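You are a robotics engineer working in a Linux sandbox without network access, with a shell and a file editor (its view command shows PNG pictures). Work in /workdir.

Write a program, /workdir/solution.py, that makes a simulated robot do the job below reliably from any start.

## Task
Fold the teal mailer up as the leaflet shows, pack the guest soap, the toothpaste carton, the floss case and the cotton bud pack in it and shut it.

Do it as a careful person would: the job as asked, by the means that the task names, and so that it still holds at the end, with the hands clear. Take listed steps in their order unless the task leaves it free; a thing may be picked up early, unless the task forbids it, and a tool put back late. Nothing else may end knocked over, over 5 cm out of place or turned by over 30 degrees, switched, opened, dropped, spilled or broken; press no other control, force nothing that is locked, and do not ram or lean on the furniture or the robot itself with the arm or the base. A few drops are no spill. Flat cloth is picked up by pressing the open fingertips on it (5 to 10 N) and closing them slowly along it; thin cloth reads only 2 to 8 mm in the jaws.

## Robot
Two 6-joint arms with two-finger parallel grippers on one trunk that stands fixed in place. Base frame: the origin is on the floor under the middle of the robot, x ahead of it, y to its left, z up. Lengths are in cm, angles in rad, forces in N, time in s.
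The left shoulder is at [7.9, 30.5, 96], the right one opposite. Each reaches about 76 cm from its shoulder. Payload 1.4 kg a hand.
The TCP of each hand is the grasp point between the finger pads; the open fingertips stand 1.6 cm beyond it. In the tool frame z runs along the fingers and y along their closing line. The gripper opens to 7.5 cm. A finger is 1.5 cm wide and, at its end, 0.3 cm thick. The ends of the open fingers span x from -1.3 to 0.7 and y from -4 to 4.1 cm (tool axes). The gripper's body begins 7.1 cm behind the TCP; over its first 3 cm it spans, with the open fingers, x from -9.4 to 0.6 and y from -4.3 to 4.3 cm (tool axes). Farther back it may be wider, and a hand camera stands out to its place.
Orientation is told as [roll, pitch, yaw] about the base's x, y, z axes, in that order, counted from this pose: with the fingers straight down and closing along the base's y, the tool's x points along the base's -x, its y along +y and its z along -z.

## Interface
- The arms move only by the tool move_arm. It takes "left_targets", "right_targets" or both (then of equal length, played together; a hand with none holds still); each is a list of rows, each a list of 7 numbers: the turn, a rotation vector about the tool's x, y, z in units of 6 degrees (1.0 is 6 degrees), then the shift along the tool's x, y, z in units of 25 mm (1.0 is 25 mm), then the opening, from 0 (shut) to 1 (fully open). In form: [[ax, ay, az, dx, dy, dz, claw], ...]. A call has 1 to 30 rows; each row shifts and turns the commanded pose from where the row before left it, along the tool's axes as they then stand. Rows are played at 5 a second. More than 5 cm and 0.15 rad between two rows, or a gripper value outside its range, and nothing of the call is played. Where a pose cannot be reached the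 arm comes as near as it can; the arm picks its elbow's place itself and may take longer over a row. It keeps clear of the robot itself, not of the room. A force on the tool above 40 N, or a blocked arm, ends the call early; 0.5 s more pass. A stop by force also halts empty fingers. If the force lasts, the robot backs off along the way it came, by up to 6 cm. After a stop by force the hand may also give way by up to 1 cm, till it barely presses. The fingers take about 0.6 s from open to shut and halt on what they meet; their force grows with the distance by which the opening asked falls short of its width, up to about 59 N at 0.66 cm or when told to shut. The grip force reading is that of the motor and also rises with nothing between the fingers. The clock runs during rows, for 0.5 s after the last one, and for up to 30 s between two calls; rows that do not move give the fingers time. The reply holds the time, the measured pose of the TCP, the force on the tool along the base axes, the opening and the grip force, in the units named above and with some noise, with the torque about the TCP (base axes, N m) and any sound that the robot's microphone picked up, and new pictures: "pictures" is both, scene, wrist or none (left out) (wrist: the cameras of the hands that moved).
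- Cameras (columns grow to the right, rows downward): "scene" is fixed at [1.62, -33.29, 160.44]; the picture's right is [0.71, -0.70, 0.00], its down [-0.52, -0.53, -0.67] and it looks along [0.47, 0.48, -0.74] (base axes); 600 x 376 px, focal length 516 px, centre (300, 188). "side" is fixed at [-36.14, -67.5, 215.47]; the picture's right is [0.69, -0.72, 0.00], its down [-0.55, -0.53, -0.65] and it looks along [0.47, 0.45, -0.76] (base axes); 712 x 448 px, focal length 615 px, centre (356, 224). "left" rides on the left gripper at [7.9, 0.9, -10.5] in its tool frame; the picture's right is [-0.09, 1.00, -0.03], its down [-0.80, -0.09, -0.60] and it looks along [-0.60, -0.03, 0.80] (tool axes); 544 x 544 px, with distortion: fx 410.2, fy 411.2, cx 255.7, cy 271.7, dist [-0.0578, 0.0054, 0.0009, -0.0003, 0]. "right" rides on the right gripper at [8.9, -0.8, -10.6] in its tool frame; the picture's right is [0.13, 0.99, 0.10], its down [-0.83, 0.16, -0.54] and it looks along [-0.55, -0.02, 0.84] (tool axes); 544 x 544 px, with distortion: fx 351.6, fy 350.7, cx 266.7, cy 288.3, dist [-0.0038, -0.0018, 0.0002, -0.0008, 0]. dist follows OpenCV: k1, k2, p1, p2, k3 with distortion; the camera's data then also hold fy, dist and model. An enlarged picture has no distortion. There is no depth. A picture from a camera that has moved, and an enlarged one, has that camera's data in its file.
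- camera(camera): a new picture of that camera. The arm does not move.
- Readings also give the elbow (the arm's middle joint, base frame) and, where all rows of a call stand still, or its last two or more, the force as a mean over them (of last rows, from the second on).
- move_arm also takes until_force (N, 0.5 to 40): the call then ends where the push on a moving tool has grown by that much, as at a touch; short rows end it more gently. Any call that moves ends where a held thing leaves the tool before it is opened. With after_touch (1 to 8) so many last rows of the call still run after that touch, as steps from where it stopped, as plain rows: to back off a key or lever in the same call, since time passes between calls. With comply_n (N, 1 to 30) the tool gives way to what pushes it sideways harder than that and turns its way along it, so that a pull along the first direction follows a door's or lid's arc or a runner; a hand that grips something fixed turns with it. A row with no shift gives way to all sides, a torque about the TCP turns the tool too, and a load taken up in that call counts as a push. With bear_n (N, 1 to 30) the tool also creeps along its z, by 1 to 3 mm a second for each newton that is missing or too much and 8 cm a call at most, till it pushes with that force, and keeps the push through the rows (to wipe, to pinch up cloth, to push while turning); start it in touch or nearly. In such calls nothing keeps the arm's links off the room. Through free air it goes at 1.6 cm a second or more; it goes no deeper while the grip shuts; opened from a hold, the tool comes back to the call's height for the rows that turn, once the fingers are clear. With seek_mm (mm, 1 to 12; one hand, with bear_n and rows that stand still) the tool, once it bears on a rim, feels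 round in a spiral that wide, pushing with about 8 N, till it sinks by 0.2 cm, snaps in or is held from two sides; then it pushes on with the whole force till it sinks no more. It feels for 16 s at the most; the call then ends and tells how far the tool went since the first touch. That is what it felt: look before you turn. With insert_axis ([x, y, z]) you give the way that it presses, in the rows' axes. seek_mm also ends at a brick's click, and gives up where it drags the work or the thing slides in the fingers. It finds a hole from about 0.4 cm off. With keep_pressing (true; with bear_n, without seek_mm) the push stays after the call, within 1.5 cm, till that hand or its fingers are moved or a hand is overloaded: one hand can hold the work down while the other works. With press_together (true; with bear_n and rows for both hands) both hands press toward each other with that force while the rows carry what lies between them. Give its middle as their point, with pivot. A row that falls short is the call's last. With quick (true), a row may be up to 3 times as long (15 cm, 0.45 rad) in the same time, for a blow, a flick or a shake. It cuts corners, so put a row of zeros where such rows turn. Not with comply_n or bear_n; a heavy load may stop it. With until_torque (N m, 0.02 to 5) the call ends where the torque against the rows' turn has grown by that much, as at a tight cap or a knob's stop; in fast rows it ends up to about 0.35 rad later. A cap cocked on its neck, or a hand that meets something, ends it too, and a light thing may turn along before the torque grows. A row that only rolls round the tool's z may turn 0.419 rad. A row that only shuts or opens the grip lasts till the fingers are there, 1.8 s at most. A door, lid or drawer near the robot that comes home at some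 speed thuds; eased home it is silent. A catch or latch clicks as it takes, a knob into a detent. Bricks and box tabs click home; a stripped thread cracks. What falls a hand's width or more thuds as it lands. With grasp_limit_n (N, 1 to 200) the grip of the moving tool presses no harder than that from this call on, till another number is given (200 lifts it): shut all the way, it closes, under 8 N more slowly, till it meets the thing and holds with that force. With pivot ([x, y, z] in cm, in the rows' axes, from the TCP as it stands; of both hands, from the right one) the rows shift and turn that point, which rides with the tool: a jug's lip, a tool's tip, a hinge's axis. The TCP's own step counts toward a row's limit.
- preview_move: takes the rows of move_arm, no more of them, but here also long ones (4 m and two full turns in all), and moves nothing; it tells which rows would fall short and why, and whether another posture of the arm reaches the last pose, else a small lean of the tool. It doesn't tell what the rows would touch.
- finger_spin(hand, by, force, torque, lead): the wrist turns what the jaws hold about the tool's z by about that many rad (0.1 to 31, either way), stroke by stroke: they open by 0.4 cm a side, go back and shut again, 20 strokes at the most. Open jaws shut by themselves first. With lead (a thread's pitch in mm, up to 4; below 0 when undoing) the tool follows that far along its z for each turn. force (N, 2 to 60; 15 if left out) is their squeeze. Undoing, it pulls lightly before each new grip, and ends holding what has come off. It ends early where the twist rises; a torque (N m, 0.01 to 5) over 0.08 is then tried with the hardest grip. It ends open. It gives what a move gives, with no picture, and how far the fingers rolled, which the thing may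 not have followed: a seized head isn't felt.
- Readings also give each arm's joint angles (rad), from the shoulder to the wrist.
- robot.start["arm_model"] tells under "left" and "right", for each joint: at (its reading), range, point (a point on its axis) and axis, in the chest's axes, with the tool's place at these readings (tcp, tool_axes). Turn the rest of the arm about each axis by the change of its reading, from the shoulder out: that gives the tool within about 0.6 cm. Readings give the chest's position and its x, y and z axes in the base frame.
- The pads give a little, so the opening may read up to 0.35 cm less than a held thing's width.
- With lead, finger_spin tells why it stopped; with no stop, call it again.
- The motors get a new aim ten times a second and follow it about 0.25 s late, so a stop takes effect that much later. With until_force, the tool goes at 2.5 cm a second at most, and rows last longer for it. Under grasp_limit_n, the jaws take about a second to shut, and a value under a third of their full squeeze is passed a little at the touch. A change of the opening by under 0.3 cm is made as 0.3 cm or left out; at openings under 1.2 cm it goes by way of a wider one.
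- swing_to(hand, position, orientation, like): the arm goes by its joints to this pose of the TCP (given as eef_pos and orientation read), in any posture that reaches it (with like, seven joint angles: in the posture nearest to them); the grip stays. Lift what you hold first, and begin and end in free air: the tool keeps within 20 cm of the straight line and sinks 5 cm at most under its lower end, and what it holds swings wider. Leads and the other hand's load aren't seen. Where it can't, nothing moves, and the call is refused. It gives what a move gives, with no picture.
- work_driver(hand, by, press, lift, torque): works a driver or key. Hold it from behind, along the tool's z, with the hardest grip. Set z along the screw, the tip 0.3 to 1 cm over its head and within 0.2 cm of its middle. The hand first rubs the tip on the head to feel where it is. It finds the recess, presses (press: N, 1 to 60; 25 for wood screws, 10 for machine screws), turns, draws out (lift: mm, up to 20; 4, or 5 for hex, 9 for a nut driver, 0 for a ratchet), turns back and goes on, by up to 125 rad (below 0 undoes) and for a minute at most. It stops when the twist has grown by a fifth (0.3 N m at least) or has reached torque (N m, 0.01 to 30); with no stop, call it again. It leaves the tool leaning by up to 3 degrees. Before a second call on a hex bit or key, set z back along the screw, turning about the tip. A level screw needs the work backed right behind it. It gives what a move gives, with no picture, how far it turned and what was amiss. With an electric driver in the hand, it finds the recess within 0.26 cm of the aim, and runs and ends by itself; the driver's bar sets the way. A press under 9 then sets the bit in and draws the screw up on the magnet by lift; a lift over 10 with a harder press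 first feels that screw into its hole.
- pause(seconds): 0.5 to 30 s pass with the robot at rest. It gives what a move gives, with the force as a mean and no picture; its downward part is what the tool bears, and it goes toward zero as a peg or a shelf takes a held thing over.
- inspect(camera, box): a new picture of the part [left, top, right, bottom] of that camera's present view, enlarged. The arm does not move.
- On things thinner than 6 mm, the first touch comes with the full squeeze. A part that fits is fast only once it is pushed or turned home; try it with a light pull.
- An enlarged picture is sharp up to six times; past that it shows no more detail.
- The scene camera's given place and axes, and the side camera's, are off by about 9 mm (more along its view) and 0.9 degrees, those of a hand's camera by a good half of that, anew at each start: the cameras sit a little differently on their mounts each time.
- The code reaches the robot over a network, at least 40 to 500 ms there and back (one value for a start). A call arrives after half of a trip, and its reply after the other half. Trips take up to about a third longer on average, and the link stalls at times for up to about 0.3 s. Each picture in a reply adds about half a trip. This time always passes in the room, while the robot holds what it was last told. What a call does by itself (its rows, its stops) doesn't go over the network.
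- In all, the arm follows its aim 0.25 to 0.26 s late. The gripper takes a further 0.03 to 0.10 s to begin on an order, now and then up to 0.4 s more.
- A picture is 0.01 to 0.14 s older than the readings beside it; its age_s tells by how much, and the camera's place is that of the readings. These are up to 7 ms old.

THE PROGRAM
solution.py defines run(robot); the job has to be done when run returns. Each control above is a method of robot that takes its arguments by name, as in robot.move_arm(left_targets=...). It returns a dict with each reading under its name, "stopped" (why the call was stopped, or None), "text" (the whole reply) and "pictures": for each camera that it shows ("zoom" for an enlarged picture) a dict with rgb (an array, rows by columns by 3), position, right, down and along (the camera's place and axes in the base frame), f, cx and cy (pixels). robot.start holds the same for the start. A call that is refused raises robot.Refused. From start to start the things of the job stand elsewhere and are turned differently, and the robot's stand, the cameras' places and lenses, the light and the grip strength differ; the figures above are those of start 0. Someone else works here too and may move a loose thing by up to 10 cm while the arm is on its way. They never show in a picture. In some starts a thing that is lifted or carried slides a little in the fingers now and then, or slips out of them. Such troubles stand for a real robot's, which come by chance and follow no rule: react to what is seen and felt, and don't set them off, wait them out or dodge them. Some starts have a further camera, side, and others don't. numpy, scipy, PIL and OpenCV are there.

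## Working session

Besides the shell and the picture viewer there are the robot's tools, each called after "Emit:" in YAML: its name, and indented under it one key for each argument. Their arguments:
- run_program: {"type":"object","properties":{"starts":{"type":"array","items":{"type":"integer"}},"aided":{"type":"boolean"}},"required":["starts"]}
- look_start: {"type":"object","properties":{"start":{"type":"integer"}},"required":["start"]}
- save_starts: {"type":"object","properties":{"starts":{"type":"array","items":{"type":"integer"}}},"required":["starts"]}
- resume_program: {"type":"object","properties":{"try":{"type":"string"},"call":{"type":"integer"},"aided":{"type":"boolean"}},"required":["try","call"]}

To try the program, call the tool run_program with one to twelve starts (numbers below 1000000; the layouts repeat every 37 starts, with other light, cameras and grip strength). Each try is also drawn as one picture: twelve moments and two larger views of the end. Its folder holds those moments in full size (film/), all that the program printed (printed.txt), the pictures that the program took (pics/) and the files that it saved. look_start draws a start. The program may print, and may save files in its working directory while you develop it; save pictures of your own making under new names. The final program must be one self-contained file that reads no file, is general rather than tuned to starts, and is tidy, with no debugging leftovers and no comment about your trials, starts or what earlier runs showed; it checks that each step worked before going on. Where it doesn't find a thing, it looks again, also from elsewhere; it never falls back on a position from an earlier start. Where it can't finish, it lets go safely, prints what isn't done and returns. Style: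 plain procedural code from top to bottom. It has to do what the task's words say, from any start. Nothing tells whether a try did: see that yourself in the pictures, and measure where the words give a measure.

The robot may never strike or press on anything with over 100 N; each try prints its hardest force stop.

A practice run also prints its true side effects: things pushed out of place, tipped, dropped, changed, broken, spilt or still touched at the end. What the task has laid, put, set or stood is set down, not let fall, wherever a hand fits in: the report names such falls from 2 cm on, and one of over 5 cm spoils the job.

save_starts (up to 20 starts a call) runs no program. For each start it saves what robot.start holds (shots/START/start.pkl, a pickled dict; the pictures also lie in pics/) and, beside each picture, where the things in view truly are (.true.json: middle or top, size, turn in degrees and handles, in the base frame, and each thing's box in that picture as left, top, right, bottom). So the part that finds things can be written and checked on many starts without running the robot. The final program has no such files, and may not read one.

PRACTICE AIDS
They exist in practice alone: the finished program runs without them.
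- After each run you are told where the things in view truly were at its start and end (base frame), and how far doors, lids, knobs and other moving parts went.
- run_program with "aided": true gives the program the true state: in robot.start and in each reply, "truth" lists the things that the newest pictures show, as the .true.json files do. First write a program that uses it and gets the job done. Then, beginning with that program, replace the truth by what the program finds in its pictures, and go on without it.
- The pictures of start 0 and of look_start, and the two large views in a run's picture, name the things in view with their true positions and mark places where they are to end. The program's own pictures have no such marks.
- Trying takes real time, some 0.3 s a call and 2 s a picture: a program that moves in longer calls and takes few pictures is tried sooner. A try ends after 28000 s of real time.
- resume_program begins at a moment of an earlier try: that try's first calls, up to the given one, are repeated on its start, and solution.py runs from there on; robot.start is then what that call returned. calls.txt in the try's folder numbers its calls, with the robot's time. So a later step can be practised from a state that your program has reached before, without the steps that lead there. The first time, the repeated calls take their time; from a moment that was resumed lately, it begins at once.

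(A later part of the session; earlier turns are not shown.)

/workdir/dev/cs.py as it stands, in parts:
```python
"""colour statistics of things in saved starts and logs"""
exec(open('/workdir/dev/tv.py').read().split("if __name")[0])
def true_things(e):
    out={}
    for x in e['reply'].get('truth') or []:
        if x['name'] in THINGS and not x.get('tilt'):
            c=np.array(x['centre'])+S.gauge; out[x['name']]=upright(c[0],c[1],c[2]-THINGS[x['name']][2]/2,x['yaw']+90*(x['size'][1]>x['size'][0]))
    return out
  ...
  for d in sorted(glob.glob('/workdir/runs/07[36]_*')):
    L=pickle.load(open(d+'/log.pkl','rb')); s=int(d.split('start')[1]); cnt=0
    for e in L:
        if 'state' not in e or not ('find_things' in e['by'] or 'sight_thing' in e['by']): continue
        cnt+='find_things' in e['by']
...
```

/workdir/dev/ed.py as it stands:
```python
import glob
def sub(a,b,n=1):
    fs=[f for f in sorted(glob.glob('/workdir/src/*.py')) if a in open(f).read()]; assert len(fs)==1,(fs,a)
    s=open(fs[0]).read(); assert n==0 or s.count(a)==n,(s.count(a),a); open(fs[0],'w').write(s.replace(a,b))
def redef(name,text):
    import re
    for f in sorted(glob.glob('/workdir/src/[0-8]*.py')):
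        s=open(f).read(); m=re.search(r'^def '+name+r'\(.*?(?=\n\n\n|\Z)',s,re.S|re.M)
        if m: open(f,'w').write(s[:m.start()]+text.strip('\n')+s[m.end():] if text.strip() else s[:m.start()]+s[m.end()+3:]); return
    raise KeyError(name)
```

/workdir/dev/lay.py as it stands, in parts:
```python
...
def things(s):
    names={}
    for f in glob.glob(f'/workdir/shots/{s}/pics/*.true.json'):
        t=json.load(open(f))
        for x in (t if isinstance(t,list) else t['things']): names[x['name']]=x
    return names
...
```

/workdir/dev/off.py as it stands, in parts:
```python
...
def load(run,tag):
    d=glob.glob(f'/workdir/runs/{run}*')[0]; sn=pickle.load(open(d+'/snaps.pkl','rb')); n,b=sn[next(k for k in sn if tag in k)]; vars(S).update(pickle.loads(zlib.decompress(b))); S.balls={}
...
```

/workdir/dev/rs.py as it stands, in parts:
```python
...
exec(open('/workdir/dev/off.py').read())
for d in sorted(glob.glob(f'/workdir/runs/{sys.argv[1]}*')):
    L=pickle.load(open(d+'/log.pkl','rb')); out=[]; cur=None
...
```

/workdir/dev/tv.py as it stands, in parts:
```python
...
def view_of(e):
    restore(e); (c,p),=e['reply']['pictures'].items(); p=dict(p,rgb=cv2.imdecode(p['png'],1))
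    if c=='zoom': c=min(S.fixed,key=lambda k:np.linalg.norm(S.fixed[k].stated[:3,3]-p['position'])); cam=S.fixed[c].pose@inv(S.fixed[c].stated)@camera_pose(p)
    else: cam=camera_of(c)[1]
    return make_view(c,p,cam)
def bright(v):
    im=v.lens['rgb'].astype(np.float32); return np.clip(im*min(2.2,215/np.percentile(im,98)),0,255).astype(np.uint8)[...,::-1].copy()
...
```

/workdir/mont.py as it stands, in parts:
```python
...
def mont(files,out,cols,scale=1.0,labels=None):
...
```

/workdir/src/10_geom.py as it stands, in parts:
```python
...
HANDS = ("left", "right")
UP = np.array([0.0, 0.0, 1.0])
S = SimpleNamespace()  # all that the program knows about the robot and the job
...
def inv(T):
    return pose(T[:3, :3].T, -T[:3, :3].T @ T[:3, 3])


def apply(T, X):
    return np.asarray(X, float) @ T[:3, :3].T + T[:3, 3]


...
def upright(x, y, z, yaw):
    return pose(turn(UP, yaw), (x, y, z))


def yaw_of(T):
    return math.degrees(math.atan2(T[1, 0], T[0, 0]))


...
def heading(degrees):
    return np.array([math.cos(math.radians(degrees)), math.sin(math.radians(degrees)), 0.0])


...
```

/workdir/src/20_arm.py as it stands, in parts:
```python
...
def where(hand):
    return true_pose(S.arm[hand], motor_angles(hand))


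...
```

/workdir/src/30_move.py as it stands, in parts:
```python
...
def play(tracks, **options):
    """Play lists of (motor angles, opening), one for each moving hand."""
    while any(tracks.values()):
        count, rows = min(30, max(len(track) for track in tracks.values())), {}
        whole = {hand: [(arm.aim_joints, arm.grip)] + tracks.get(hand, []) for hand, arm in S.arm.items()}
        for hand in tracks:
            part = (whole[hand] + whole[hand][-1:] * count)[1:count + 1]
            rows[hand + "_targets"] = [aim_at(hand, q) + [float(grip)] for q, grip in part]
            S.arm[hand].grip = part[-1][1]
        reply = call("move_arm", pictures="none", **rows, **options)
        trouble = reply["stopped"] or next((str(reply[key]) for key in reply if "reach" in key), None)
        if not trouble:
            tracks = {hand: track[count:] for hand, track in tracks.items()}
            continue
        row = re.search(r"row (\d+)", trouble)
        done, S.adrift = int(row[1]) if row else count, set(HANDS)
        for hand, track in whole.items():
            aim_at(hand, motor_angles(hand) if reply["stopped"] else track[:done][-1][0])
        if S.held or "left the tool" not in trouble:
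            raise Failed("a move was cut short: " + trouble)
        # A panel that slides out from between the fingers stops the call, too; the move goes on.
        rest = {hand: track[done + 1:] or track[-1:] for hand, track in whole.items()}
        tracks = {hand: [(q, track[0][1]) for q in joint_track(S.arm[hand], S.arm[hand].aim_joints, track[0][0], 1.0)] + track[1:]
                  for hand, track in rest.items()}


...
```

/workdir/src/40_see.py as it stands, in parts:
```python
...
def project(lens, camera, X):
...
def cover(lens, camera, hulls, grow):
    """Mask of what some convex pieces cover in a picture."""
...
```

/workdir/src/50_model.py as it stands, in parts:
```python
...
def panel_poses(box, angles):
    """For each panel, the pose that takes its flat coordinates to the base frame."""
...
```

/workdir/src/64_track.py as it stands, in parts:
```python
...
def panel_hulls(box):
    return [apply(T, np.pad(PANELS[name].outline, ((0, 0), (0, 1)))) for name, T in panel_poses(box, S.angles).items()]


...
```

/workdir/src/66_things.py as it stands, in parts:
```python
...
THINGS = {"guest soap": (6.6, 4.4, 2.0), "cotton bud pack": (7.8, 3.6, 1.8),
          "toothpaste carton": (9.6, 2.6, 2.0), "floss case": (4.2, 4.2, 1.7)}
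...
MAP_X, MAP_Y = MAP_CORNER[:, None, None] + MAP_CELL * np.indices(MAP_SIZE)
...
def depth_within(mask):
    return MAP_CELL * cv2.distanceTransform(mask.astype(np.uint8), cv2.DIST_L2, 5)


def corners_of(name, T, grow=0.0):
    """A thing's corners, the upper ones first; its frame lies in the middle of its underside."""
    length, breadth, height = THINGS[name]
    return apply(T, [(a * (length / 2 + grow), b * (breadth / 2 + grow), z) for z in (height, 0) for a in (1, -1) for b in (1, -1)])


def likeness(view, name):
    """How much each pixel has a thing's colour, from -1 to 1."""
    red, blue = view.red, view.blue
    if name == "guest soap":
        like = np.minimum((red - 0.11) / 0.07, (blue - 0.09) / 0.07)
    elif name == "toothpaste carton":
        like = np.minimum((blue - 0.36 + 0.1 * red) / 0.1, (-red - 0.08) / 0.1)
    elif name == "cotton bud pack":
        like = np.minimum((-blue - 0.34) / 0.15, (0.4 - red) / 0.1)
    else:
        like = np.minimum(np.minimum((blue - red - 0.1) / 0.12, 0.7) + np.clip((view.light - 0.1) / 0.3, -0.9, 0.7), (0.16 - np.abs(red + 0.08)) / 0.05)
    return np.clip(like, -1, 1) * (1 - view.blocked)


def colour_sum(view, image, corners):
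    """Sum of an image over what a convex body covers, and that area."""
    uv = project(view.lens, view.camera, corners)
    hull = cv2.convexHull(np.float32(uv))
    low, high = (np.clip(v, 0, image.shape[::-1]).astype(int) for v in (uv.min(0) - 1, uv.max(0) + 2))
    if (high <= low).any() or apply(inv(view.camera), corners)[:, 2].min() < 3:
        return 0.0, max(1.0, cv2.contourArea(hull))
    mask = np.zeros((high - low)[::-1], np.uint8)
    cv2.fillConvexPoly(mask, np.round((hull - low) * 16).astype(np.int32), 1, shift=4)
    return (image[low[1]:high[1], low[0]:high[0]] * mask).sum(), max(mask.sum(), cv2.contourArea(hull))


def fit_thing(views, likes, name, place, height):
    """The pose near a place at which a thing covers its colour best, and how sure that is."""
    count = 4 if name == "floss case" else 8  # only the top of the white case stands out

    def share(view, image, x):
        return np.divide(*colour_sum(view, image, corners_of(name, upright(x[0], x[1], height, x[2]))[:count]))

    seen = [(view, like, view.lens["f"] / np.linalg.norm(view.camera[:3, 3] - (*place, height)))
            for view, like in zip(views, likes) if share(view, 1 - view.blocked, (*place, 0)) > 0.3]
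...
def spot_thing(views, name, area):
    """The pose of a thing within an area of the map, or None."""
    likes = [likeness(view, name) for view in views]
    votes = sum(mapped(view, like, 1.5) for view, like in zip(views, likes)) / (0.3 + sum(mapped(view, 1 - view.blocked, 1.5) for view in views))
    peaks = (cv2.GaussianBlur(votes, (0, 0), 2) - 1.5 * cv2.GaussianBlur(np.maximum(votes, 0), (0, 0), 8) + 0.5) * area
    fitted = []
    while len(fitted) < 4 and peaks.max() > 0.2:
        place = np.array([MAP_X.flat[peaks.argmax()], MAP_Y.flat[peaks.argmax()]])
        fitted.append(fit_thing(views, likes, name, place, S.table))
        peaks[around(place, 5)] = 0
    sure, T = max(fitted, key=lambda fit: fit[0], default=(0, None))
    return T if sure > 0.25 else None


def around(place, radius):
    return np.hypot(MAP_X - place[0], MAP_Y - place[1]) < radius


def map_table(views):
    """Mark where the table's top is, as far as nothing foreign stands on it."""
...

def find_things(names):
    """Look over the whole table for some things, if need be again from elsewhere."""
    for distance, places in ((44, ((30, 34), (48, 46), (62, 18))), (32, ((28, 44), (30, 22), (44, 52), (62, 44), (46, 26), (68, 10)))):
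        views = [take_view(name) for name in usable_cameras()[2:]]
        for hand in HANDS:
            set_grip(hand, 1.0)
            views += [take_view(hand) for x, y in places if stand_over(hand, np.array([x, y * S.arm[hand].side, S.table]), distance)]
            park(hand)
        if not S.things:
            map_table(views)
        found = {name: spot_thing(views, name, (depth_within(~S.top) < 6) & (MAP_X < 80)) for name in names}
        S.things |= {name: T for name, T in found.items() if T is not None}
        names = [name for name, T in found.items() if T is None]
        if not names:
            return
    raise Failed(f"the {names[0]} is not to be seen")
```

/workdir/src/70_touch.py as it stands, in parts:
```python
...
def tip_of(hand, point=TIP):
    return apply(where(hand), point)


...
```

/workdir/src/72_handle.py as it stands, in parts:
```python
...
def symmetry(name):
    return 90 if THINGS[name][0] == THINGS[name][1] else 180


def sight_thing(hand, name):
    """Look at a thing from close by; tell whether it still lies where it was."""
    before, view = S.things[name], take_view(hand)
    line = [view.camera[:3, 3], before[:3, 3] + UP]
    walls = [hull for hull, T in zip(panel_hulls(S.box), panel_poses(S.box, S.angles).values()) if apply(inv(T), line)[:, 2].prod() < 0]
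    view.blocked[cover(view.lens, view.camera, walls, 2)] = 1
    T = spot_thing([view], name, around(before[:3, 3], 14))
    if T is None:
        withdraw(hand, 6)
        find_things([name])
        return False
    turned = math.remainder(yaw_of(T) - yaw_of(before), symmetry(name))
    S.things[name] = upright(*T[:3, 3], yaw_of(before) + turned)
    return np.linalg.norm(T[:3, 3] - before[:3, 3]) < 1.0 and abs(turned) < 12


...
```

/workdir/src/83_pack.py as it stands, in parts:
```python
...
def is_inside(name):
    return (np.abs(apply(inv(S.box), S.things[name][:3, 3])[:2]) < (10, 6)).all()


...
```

```bash
cd /workdir && python3 - <<'E'
exec(open('dev/ed.py').read())
redef('likeness','''
def likeness(view, name):
    """How much each pixel has a thing's colour, from -1 to 1."""
    red, blue = view.red, view.blue
    if name == "guest soap":
        like = np.minimum((red - 0.07) / 0.06, (blue - 0.07) / 0.06)
    elif name == "toothpaste carton":
        like = np.minimum((blue - 0.08 + 0.45 * red) / 0.07, (blue - red - 0.36) / 0.12)
    elif name == "cotton bud pack":
        like = np.minimum((-blue - 0.3) / 0.15, (0.4 - red) / 0.1)
    else:
        grey = np.minimum((blue - red - 0.05) / 0.1, 0.6) + np.clip((view.light - ground_light(view) - 0.2) / 0.15, -1.6, 0.8)
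        like = np.minimum(grey, np.minimum(0.17 - np.abs(red + 0.1), 0.4 - blue) / 0.05)
    return np.clip(like, -1, 1) * (1 - view.blocked)
''')
sub('def likeness(view, name):','''def ground_light(view):
    """How brightly the table would show around each pixel, shadows included."""
    weight = np.float32(np.hypot(view.red, view.blue) < 0.06) + (view.teal > 0.9)
    weight *= 1 - view.blocked
    total, count = (cv2.blur(cv2.blur(image, (81, 81)), (81, 81)) for image in (weight * (view.light + 0.3 * view.teal), weight))
    return total / (count + 0.01)


def likeness(view, name):''')
redef('fit_thing','''
def fit_thing(views, likes, name, place):
    """The pose near a place at which a thing covers its colour best, and how sure that is."""
    count = 4 if name == "floss case" else 8  # only the top of the white case stands out
    length, breadth, _ = THINGS[name]

    def lying(x):
        return upright(x[0], x[1], S.table, x[2])

    def share(view, image, x):
        return colour_mean(view, image, corners_of(name, lying(x))[:count])

    seen = [(view, like, view.lens["f"] / np.linalg.norm(view.camera[:3, 3] - (*place, S.table)))
            for view, like in zip(views, likes) if share(view, 1 - view.blocked, (*place, 0)) > 0.3]
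    seen = sorted(seen, key=lambda s: -s[2])[:3]

    def score(x):
        return sum(weight * share(view, like, x) for view, like, weight in seen)

    best = np.array([*place, 0.0])
    for step in (0.8, 0.4, 0.2, 0.1, 0.05):
        turns = range(-80, 91, 10) if step > 0.3 else (-20 * step, 20 * step)
        for _ in range(12):
            moves = [(0, 0, 0)] + [step * heading(best[2] + a) for a in (0, 90, 180, 270)] + [(0, 0, a) for a in turns]
            move = max(moves, key=lambda m: score(best + m))
            best = best + move
            if not any(move):
                break
    # Its colour must not go on beside it, as it does on larger things.
    beside = [best + (size + 1.2) * heading(best[2] + a) for a, size in zip((0, 90, 180, 270), (length, breadth) * 2)]
    spill = sorted(sum(weight * share(view, np.maximum(like, 0), x) for view, like, weight in seen) for x in beside)
    total = sum(weight * max(0.5, share(view, 1 - view.blocked, best)) for view, _, weight in seen)
    return (score(best) - sum(spill)) / (total + 1e-6), lying(best)
''')
redef('colour_sum','''
def colour_mean(view, image, corners):
    """Mean of an image over what a convex body covers."""
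    uv = project(view.lens, view.camera, corners)
    hull = cv2.convexHull(np.float32(uv))
    low, high = (np.clip(v, 0, image.shape[::-1]).astype(int) for v in (uv.min(0) - 1, uv.max(0) + 2))
    if (high <= low).any() or apply(inv(view.camera), corners)[:, 2].min() < 3:
        return 0.0
    mask = np.zeros((high - low)[::-1], np.uint8)
    cv2.fillConvexPoly(mask, np.round((hull - low) * 16).astype(np.int32), 1, shift=4)
    return (image[low[1]:high[1], low[0]:high[0]] * mask).sum() / max(1, mask.sum(), cv2.contourArea(hull))
''')
sub('fit_thing(views, likes, name, place, S.table)','fit_thing(views, likes, name, place)')
E
cat > dev/tt.py <<'E'
"""tt.py GLOB: thing vision on logged views"""
exec(open('/workdir/dev/cs.py').read().split("\nif __name")[0])
_ft=fit_thing
def fit_thing(*a):
    r=_ft(*a); CAND.append(r); return r
def judge(views,name,area,T):
    global CAND
    CAND=[]; spot_thing(views,name,area)
    d=lambda X:np.linalg.norm((X-T)[:2,3])
    good=max([c for c in CAND if d(c[1])<2],key=lambda c:c[0],default=(-1,None)); bad=max([c for c in CAND if d(c[1])>=2],key=lambda c:c[0],default=(-1,T))
    return good[0],bad[0],bad[1][:2,3].round(),(d(good[1]),math.remainder(yaw_of(good[1])-yaw_of(T),symmetry(name))) if good[1] is not None else (9,0)
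R={}
for d in sorted(glob.glob(f'/workdir/runs/{sys.argv[1]}')):
    L=pickle.load(open(d+'/log.pkl','rb')); s=d.split('start')[1]; first=[e for e in L if 'state' in e and 'look_around>find_things' in e['by']]
    k=next((i for i,e in enumerate(first) if i and list(first[i-1]['reply']['pictures'])[0] in HANDS and list(e['reply']['pictures'])[0] not in HANDS),len(first))
    views=[view_of(e) for e in first[:k]]; TT={}
    for e in first[:k]: TT|=true_things(e)
    map_table(views); jobs=[('find',views,n,search_area(),T) for n,T in TT.items()]
    def report(kind,n,r,tag=''):
        R.setdefault((kind,n),[]).append(r)
        if r[0]<0.4 or r[1]>0.15 or r[3][0]>0.9 or abs(r[3][1])>7: print(s,kind,tag,n.split()[0],f'{r[0]:.2f} false {r[1]:.2f}',r[2] if r[1]>0 else '',np.round(r[3],1))
    for kind,v,n,a,T in jobs: report(kind,n,judge(v,n,a,T))
    cnt={}
    for e in L:
        if 'state' in e and 'sight_thing' in e['by'] and 'find_things' not in e['by']:
            v=view_of(e); tt=true_things(e); tip=tip_of(v.name)
            n=min(S.things,key=lambda n:np.linalg.norm(S.things[n][:3,3]-apply(where(v.name),(0,0,8))))
            if n not in tt or np.linalg.norm(tt[n][:3,3]-tip)>13: continue
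            cnt[n]=cnt.get(n,0)+1
            if cnt[n]>5: continue
            hide_behind_walls(v,S.things[n][:3,3]); report('box' if S.latched and is_inside(n) else 'sight',n,judge([v],n,around(S.things[n][:3,3],14),tt[n]),e['n'])
for k,r in sorted(R.items()): print(k,len(r),'good',np.percentile([x[0] for x in r],(0,10,50)),'false',np.percentile([x[1] for x in r],(90,100)))
E
python3 - <<'E'
exec(open('/workdir/dev/ed.py').read())
sub('''    line = [view.camera[:3, 3], before[:3, 3] + UP]
    walls = [hull for hull, T in zip(panel_hulls(S.box), panel_poses(S.box, S.angles).values()) if apply(inv(T), line)[:, 2].prod() < 0]
    view.blocked[cover(view.lens, view.camera, walls, 2)] = 1
''','''    hide_behind_walls(view, before[:3, 3])
''')
sub('def find_things(names):','''def hide_behind_walls(view, place):
    """Mark in a view those panels that stand between its camera and a place."""
    line = [view.camera[:3, 3], place + UP]
    walls = [hull for hull, T in zip(panel_hulls(S.box), panel_poses(S.box, S.angles).values()) if apply(inv(T), line)[:, 2].prod() < 0]
    view.blocked[cover(view.lens, view.camera, walls, 2)] = 1


def search_area():
    return (depth_within(~S.top) < 6) & (MAP_X < 78)


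def find_things(names):''')
sub('spot_thing(views, name, (depth_within(~S.top) < 6) & (MAP_X < 80))','spot_thing(views, name, search_area())')
E
time python3 dev/tt.py '07[36]_*'
```

```text
12 find  cotton -0.08 false -1.00  [0.2 4. ]
12 sight 109 floss 0.28 false 0.00  [0.4 0. ]
7 sight 616 guest 0.00 false 0.00  [ 0.5 12. ]
0 sight 72 toothpaste 0.38 false 0.00  [0.3 1. ]
0 sight 81 toothpaste -1.00 false 0.00  [9 0]
1 find  floss 0.39 false 0.00  [ 0.8 -1. ]
1 sight 85 floss 0.61 false 0.00  [1.1 0. ]
1 sight 549 floss 0.69 false 0.00  [1.2 1. ]
10 sight 237 floss 0.69 false 0.00  [ 1.1 -1. ]
14 sight 70 cotton -1.00 false 0.42 [29. 28.] [9 0]
16 sight 83 guest 0.28 false 0.00  [ 0.5 -0. ]
16 sight 92 guest 0.32 false 0.00  [0.7 0. ]
3 find  floss -0.76 false -0.18  [0.1 1. ]
4 find  floss 0.84 false 0.33 [79. -9.] [ 0.1 -0. ]
5 find  floss 0.66 false 0.28 [ 17. -67.] [0.3 4. ]
8 find  floss -1.00 false 0.38 [ 22. -71.] [9 0]
('find', 'cotton bud pack') 16 good [-0.08  0.62  0.79] false [0. 0.]
('find', 'floss case') 16 good [-1.   -0.18  0.67] false [0.3  0.38]
('find', 'guest soap') 16 good [0.44 0.63 0.78] false [0. 0.]
('find', 'toothpaste carton') 16 good [0.47 0.58 0.7 ] false [0. 0.]
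('sight', 'cotton bud pack') 34 good [-1.    0.78  0.81] false [0.   0.42]
('sight', 'floss case') 32 good [0.28 0.53 0.7 ] false [0.   0.08]
('sight', 'guest soap') 35 good [0.   0.68 0.76] false [0. 0.]
('sight', 'toothpaste carton') 29 good [-1.    0.65  0.71] false [0. 0.]
real	0m20.410s
user	0m20.244s
sys	0m0.332s
```

```bash
cd /workdir && sed -i 's/np.linalg.norm(tt\[n\]\[:3,3\]-tip)>13: continue/False: continue/; s/            n=min(S.things,key=.*/            n=next(n for n in THINGS if n in [k for k,x in sn.items() if x[0]<e["n"]][-1])/; s/^    cnt={}/    cnt={}; sn=pickle.load(open(d+"\/snaps.pkl","rb"))/' dev/tt.py && cat > dev/lk.py <<'E'
"""lk.py RUN:n:name ...: picture and likeness"""
exec(open('/workdir/dev/cs.py').read().split("\nif __name")[0])
ims=[];lab=[];C={}
for a in sys.argv[1:]:
    r,n,name=a.split(':'); name=next(k for k in THINGS if name in k); L=C.get(r) or C.setdefault(r,pickle.load(open(f'/workdir/runs/{r}/log.pkl','rb')))
    e=next(e for e in L if e['n']>=int(n) and 'state' in e); v=view_of(e); T=true_things(e).get(name); im=bright(v)[...,::-1].copy()
    if 'sight' in e['by']: hide_behind_walls(v,S.things[name][:3,3])
    lk=cv2.cvtColor(((likeness(v,name)+1)*127).astype(np.uint8),cv2.COLOR_GRAY2RGB)
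    c=np.clip(project(v.lens,v.camera,T[:3,3]) if T is not None else (270,200),130,np.array(im.shape[1::-1])-130).astype(int)
    ims.append(np.hstack([x[c[1]-130:c[1]+130,c[0]-130:c[0]+130] for x in (im,lk)])); lab.append(a[9:])
mont(ims,'/workdir/m.png',3,0.8,lab)
E
python3 dev/tt.py '07[36]_*' | grep -E "box" ; python3 dev/lk.py 076_start0:72:paste 076_start0:81:paste 076_start16:83:soap 076_start8:42:floss 076_start8:46:floss 076_start3:40:floss 076_start14:70:bud 076_start1:85:floss 076_start1:590:floss
```

```text
16 box 626 cotton 0.83 false 0.00  [ 1.7 -1. ]
4 box 597 cotton 0.93 false 0.00  [1.6 0. ]
4 box 633 cotton 0.99 false 0.00  [1.4 1. ]
('box', 'cotton bud pack') 7 good [0.83 0.87 0.93] false [0. 0.]
('box', 'floss case') 6 good [0.69 0.71 0.76] false [0.06 0.11]
('box', 'guest soap') 5 good [0.8  0.82 0.87] false [0. 0.]
('box', 'toothpaste carton') 8 good [0.72 0.8  0.87] false [0. 0.]
```

View /workdir/m.png

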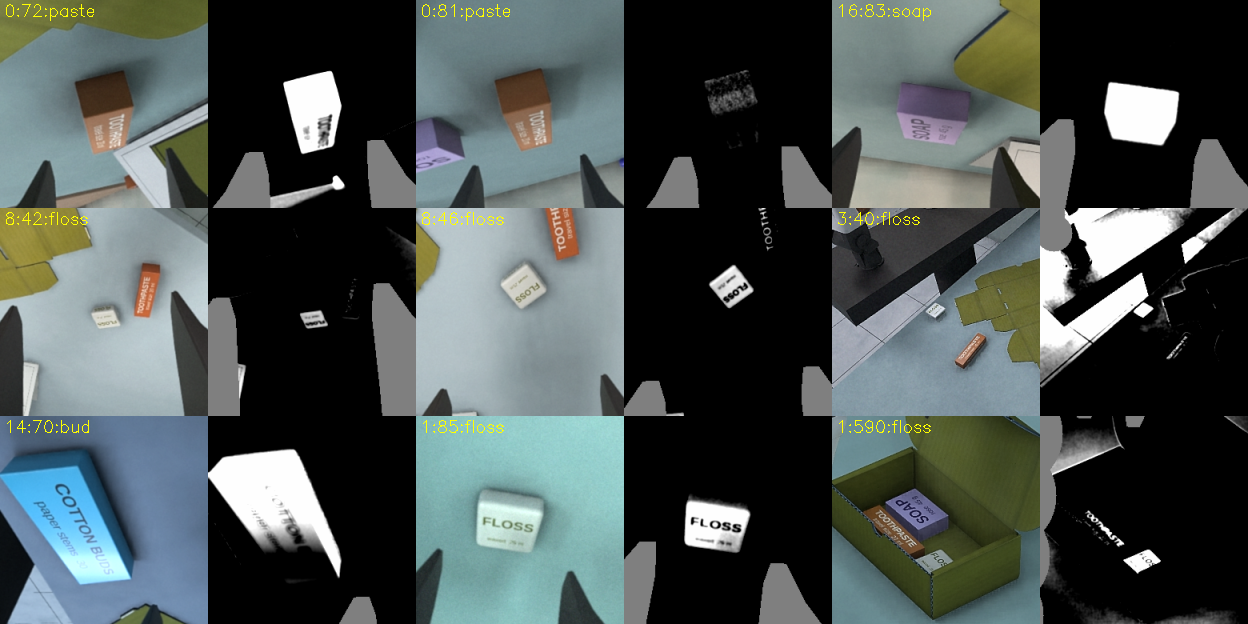

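```bash
cd /workdir && cat > /tmp/t3.py <<'E'
exec(open('/workdir/dev/cs.py').read().split("\nif __name")[0])
for r in ('076_start0','076_start6'):
  L=pickle.load(open(f'/workdir/runs/{r}/log.pkl','rb')); out={}
  for e in L:
    if 'state' in e and 38<e['n']<100:
        v=view_of(e); t=S.table_tone.get(v.name); out.setdefault(v.name,[]).append(f"{e['n']}:{t[0]:.2f},{t[1]:.2f},{t[2]:.1f}")
  for k,o in out.items(): print(k,' '.join(o[:11]))
E
python3 /tmp/t3.py
```

```text
scene 39:0.03,-0.30,4.6 40:0.03,-0.30,4.7 43:0.03,-0.30,4.6 83:0.03,-0.30,4.6 99:0.03,-0.30,4.7
side 41:0.06,-0.26,4.8 42:0.02,-0.24,4.8 44:0.06,-0.26,4.8 84:0.06,-0.26,4.8
left 47:0.03,-0.18,4.9 49:0.03,-0.18,4.9 72:0.03,-0.16,4.9 81:0.25,0.05,4.9 87:0.03,-0.18,4.8 89:0.03,-0.18,4.9
right 53:0.07,-0.25,4.8 55:0.07,-0.24,4.9 57:0.07,-0.25,4.8 60:0.07,-0.25,4.8 68:0.07,-0.25,4.8 93:0.07,-0.24,4.9 95:0.07,-0.24,4.8 97:0.07,-0.24,4.8
scene 39:0.06,-0.15,5.0 42:0.06,-0.15,5.0 61:0.06,-0.14,4.9 84:0.06,-0.15,5.0 94:0.06,-0.15,5.0
side 40:0.12,-0.21,5.0 41:0.10,-0.18,5.0 43:0.12,-0.21,5.0 62:0.11,-0.21,4.9 83:0.09,-0.18,5.0 93:0.09,-0.18,5.0
left 46:0.05,-0.25,5.2 48:0.04,-0.25,4.9 57:0.04,-0.25,5.1 59:0.04,-0.25,5.0 65:0.05,-0.25,5.1 67:0.04,-0.25,4.9
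right 52:0.09,-0.26,4.9 54:0.09,-0.26,4.7 71:0.09,-0.26,5.0 73:0.09,-0.26,4.7
```

```bash
cd /workdir && ls && wc -l src/* && cat src/66_things*
```

```text
dev
m.png
m2.png
mk.py
mont.py
mosaic.npy
old
pics
runs
shots
solution.py
src
start0
   114 src/10_geom.py
   115 src/20_arm.py
   142 src/30_move.py
    72 src/40_see.py
    73 src/50_model.py
   150 src/55_room.py
   258 src/60_calib.py
    50 src/62_views.py
   195 src/64_track.py
   160 src/66_things.py
   154 src/70_touch.py
   282 src/72_handle.py
   132 src/80_walls.py
   117 src/82_sides.py
    70 src/83_pack.py
    96 src/84_lid.py
    87 src/88_job.py
   120 src/90_dev.py
  2387 total
# ---------------------------------------------------------------- seeing the things and the free table

THINGS = {"guest soap": (6.6, 4.4, 2.0), "cotton bud pack": (7.8, 3.6, 1.8),
          "toothpaste carton": (9.6, 2.6, 2.0), "floss case": (4.2, 4.2, 1.7)}
MAP_CORNER, MAP_SIZE, MAP_CELL = np.array([10.0, -70.0]), (160, 280), 0.5
MAP_X, MAP_Y = MAP_CORNER[:, None, None] + MAP_CELL * np.indices(MAP_SIZE)


def mapped(view, image, height=0.0):
    return top_view(view.lens, view.camera, image, S.table + height, MAP_CORNER, MAP_SIZE, MAP_CELL)


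def on_map(image, places):
    return sample(image, ((places[..., :2] - MAP_CORNER) / MAP_CELL)[..., ::-1])


def footprints(hulls):
    mask = np.zeros(MAP_SIZE, np.uint8)
    for hull in hulls:
        cv2.fillConvexPoly(mask, cv2.convexHull(np.round((hull[:, 1::-1] - MAP_CORNER[::-1]) / MAP_CELL).astype(np.int32)), 1)
    return mask > 0


def depth_within(mask):
    return MAP_CELL * cv2.distanceTransform(mask.astype(np.uint8), cv2.DIST_L2, 5)


def corners_of(name, T, grow=0.0):
    """A thing's corners, the upper ones first; its frame lies in the middle of its underside."""
    length, breadth, height = THINGS[name]
    return apply(T, [(a * (length / 2 + grow), b * (breadth / 2 + grow), z) for z in (height, 0) for a in (1, -1) for b in (1, -1)])


def ground_light(view):
    """How brightly the table would show around each pixel, shadows included."""
    weight = np.float32(np.hypot(view.red, view.blue) < 0.06) + (view.teal > 0.9)
    weight *= 1 - view.blocked
    total, count = (cv2.blur(cv2.blur(image, (81, 81)), (81, 81)) for image in (weight * (view.light + 0.3 * view.teal), weight))
    return total / (count + 0.01)


def likeness(view, name):
    """How much each pixel has a thing's colour, from -1 to 1."""
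    red, blue = view.red, view.blue
    if name == "guest soap":
        like = np.minimum((red - 0.07) / 0.06, (blue - 0.07) / 0.06)
    elif name == "toothpaste carton":
        like = np.minimum((blue - 0.08 + 0.45 * red) / 0.07, (blue - red - 0.36) / 0.12)
    elif name == "cotton bud pack":
        like = np.minimum((-blue - 0.3) / 0.15, (0.4 - red) / 0.1)
    else:
        grey = np.minimum((blue - red - 0.05) / 0.1, 0.6) + np.clip((view.light - ground_light(view) - 0.2) / 0.15, -1.6, 0.8)
        like = np.minimum(grey, np.minimum(0.17 - np.abs(red + 0.1), 0.4 - blue) / 0.05)
    return np.clip(like, -1, 1) * (1 - view.blocked)


def colour_mean(view, image, corners):
    """Mean of an image over what a convex body covers."""
    uv = project(view.lens, view.camera, corners)
    hull = cv2.convexHull(np.float32(uv))
    low, high = (np.clip(v, 0, image.shape[::-1]).astype(int) for v in (uv.min(0) - 1, uv.max(0) + 2))
    if (high <= low).any() or apply(inv(view.camera), corners)[:, 2].min() < 3:
        return 0.0
    mask = np.zeros((high - low)[::-1], np.uint8)
    cv2.fillConvexPoly(mask, np.round((hull - low) * 16).astype(np.int32), 1, shift=4)
    return (image[low[1]:high[1], low[0]:high[0]] * mask).sum() / max(1, mask.sum(), cv2.contourArea(hull))


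def fit_thing(views, likes, name, place):
    """The pose near a place at which a thing covers its colour best, and how sure that is."""
    count = 4 if name == "floss case" else 8  # only the top of the white case stands out
    length, breadth, _ = THINGS[name]

    def lying(x):
        return upright(x[0], x[1], S.table, x[2])

    def share(view, image, x):
        return colour_mean(view, image, corners_of(name, lying(x))[:count])

    seen = [(view, like, view.lens["f"] / np.linalg.norm(view.camera[:3, 3] - (*place, S.table)))
            for view, like in zip(views, likes) if share(view, 1 - view.blocked, (*place, 0)) > 0.3]
    seen = sorted(seen, key=lambda s: -s[2])[:3]

    def score(x):
        return sum(weight * share(view, like, x) for view, like, weight in seen)

    best = np.array([*place, 0.0])
    for step in (0.8, 0.4, 0.2, 0.1, 0.05):
        turns = range(-80, 91, 10) if step > 0.3 else (-20 * step, 20 * step)
        for _ in range(12):
            moves = [(0, 0, 0)] + [step * heading(best[2] + a) for a in (0, 90, 180, 270)] + [(0, 0, a) for a in turns]
            move = max(moves, key=lambda m: score(best + m))
            best = best + move
            if not any(move):
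                break
    # Its colour must not go on beside it, as it does on larger things.
    beside = [best + (size + 1.2) * heading(best[2] + a) for a, size in zip((0, 90, 180, 270), (length, breadth) * 2)]
    spill = sorted(sum(weight * share(view, np.maximum(like, 0), x) for view, like, weight in seen) for x in beside)
    total = sum(weight * max(0.5, share(view, 1 - view.blocked, best)) for view, _, weight in seen)
    return (score(best) - sum(spill)) / (total + 1e-6), lying(best)


def spot_thing(views, name, area):
    """The pose of a thing within an area of the map, or None."""
    likes = [likeness(view, name) for view in views]
    votes = sum(mapped(view, like, 1.5) for view, like in zip(views, likes)) / (0.3 + sum(mapped(view, 1 - view.blocked, 1.5) for view in views))
    peaks = (cv2.GaussianBlur(votes, (0, 0), 2) - 1.5 * cv2.GaussianBlur(np.maximum(votes, 0), (0, 0), 8) + 0.5) * area
    fitted = []
    while len(fitted) < 4 and peaks.max() > 0.2:
        place = np.array([MAP_X.flat[peaks.argmax()], MAP_Y.flat[peaks.argmax()]])
        fitted.append(fit_thing(views, likes, name, place))
        peaks[around(place, 5)] = 0
    sure, T = max(fitted, key=lambda fit: fit[0], default=(0, None))
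    return T if sure > 0.25 else None


def around(place, radius):
    return np.hypot(MAP_X - place[0], MAP_Y - place[1]) < radius


def map_table(views):
    """Mark where the table's top is, as far as nothing foreign stands on it."""
    votes = sum(mapped(view, np.float32(np.where((np.hypot(view.red, view.blue) < 0.085) & (view.light > -0.7), 1, -0.5) * (1 - view.blocked))) for view in views)
    bare = cv2.morphologyEx(np.uint8(cv2.GaussianBlur(votes, (0, 0), 1) > 0.1), cv2.MORPH_OPEN, np.ones((7, 7), np.uint8))
    middle = (np.abs(MAP_X - 46) < 10) & (np.abs(MAP_Y) < 40)
    blank = (depth_within(~footprints(panel_hulls(S.box))) < 1.5) & (MAP_X > 33)
    top = cv2.morphologyEx(np.uint8(bare | middle | blank), cv2.MORPH_CLOSE, np.ones((23, 23), np.uint8))
    labels = cv2.connectedComponents(top)[1]
    S.top = labels == labels[middle][0]


def hide_behind_walls(view, place):
    """Mark in a view those panels that stand between its camera and a place."""
    line = [view.camera[:3, 3], place + UP]
    walls = [hull for hull, T in zip(panel_hulls(S.box), panel_poses(S.box, S.angles).values()) if apply(inv(T), line)[:, 2].prod() < 0]
    view.blocked[cover(view.lens, view.camera, walls, 2)] = 1


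def search_area():
    return (depth_within(~S.top) < 6) & (MAP_X < 78)


def find_things(names):
    """Look over the whole table for some things, if need be again from elsewhere."""
    for distance, places in ((44, ((30, 34), (48, 46), (62, 18))), (32, ((28, 44), (30, 22), (44, 52), (62, 44), (46, 26), (68, 10)))):
        views = [take_view(name) for name in usable_cameras()[2:]]
        for hand in HANDS:
            set_grip(hand, 1.0)
            views += [take_view(hand) for x, y in places if stand_over(hand, np.array([x, y * S.arm[hand].side, S.table]), distance)]
            park(hand)
        if not S.things:
            map_table(views)
        found = {name: spot_thing(views, name, search_area()) for name in names}
        S.things |= {name: T for name, T in found.items() if T is not None}
        names = [name for name, T in found.items() if T is None]
        if not names:
            return
    raise Failed(f"the {names[0]} is not to be seen")
```

```bash
cd /workdir && cat src/62_views* && cat dev/tt.py && cat dev/ed.py
```

```text
# ---------------------------------------------------------------- views

def camera_of(name):
    """Lens and true pose of a camera."""
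    return (S.arm[name].lens, hand_camera(name)) if name in HANDS else (S.fixed[name].picture, S.fixed[name].pose)


def usable_cameras():
    return [*HANDS, *[name for name, fixed in S.fixed.items() if fixed.in_blank is not None]]


def robot_mask(name, lens, camera):
    """Mask of what the arms hide from a camera."""
    mask = cover(lens, camera, [apply(where(hand), hull) for hand in HANDS for hull in hand_hulls(width(hand))], 7).astype(np.uint8)
    for hand in set(HANDS) - {name}:
        balls = arm_balls(hand, motor_angles(hand), 0)[2 * len(FINGER_BALLS):]
        for uv, depth, radius in zip(project(lens, camera, balls[:, :3]), apply(inv(camera), balls[:, :3])[:, 2], balls[:, 3]):
            if depth > radius + 2:
                cv2.circle(mask, (int(uv[0]), int(uv[1])), int(lens["f"] * (1.15 * radius + 0.3) / depth), 1, -1)
    return mask > 0


def make_view(name, picture, camera):
    """A picture with its camera's true pose, and its colours as they differ from the table's."""
    r, g, b = cv2.split(smooth(picture["rgb"], 0.8) + 4)
    view = SimpleNamespace(name=name, lens=picture, camera=camera, blocked=robot_mask(name, picture, camera).astype(np.float32))
    colours = np.log(r / g), np.log(b / g), np.log(g)
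    spots = np.array([(x, y, S.table) for x in range(35, 63) for y in range(-45, 46)], float)
    uv = project(picture, camera, spots[apply(inv(camera), spots)[:, 2] > 5])
    tones = np.array([sample(image, uv) for image in colours]).T[sample(view.blocked, uv, 1.0) == 0]
    tones = tones[(tones[:, 0] > -0.15) & (tones[:, 2] > 3.9)]
    if len(tones) > 40:
        S.table_tone[name] = np.median(tones, 0)
    view.red, view.blue, view.light = (image - np.float32(level) for image, level in zip(colours, S.table_tone.get(name, (0.04, -0.17, 4.8))))
    view.teal = np.clip(np.minimum((-view.red - 0.12) / 0.35, (0.62 - view.blue) / 0.2), 0, 1)
    return view


def take_view(name, centre=None, size=22.0):
    """A new view; that of a fixed camera is enlarged to some centimetres around a centre."""
    lens, camera = camera_of(name)
    if name in HANDS or centre is None:
        return make_view(name, shoot(name), camera)
    full = np.array(lens["rgb"].shape[1::-1])
    half = np.minimum(lens["f"] * size / np.linalg.norm(centre - camera[:3, 3]) * np.array([1.2, 0.9]), full / 2)
    middle = np.clip(project(lens, camera, centre), half, full - half)
    picture = call("inspect", camera=name, box=[int(v) for v in (*(middle - half), *(middle + half))])["pictures"]["zoom"]
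    return make_view(name, picture, camera @ inv(S.fixed[name].stated) @ camera_pose(picture))


"""tt.py GLOB: thing vision on logged views"""
exec(open('/workdir/dev/cs.py').read().split("\nif __name")[0])
_ft=fit_thing
def fit_thing(*a):
    r=_ft(*a); CAND.append(r); return r
def judge(views,name,area,T):
    global CAND
    CAND=[]; spot_thing(views,name,area)
    d=lambda X:np.linalg.norm((X-T)[:2,3])
    good=max([c for c in CAND if d(c[1])<2],key=lambda c:c[0],default=(-1,None)); bad=max([c for c in CAND if d(c[1])>=2],key=lambda c:c[0],default=(-1,T))
    return good[0],bad[0],bad[1][:2,3].round(),(d(good[1]),math.remainder(yaw_of(good[1])-yaw_of(T),symmetry(name))) if good[1] is not None else (9,0)
R={}
for d in sorted(glob.glob(f'/workdir/runs/{sys.argv[1]}')):
    L=pickle.load(open(d+'/log.pkl','rb')); s=d.split('start')[1]; first=[e for e in L if 'state' in e and 'look_around>find_things' in e['by']]
    k=next((i for i,e in enumerate(first) if i and list(first[i-1]['reply']['pictures'])[0] in HANDS and list(e['reply']['pictures'])[0] not in HANDS),len(first))
    views=[view_of(e) for e in first[:k]]; TT={}
    for e in first[:k]: TT|=true_things(e)
    map_table(views); jobs=[('find',views,n,search_area(),T) for n,T in TT.items()]
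    def report(kind,n,r,tag=''):
        R.setdefault((kind,n),[]).append(r)
        if r[0]<0.4 or r[1]>0.15 or r[3][0]>0.9 or abs(r[3][1])>7: print(s,kind,tag,n.split()[0],f'{r[0]:.2f} false {r[1]:.2f}',r[2] if r[1]>0 else '',np.round(r[3],1))
    for kind,v,n,a,T in jobs: report(kind,n,judge(v,n,a,T))
    cnt={}; sn=pickle.load(open(d+"/snaps.pkl","rb"))
    for e in L:
        if 'state' in e and 'sight_thing' in e['by'] and 'find_things' not in e['by']:
            v=view_of(e); tt=true_things(e); tip=tip_of(v.name)
            n=next(n for n in THINGS if n in [k for k,x in sn.items() if x[0]<e["n"]][-1])
            if n not in tt or False: continue
            cnt[n]=cnt.get(n,0)+1
            if cnt[n]>5: continue
            hide_behind_walls(v,S.things[n][:3,3]); report('box' if S.latched and is_inside(n) else 'sight',n,judge([v],n,around(S.things[n][:3,3],14),tt[n]),e['n'])
for k,r in sorted(R.items()): print(k,len(r),'good',np.percentile([x[0] for x in r],(0,10,50)),'false',np.percentile([x[1] for x in r],(90,100)))
import glob
def sub(a,b,n=1):
    fs=[f for f in sorted(glob.glob('/workdir/src/*.py')) if a in open(f).read()]; assert len(fs)==1,(fs,a)
    s=open(fs[0]).read(); assert n==0 or s.count(a)==n,(s.count(a),a); open(fs[0],'w').write(s.replace(a,b))
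def redef(name,text):
    import re
    for f in sorted(glob.glob('/workdir/src/[0-8]*.py')):
        s=open(f).read(); m=re.search(r'^def '+name+r'\(.*?(?=\n\n\n|\Z)',s,re.S|re.M)
        if m: open(f,'w').write(s[:m.start()]+text.strip('\n')+s[m.end():] if text.strip() else s[:m.start()]+s[m.end()+3:]); return
    raise KeyError(name)
```

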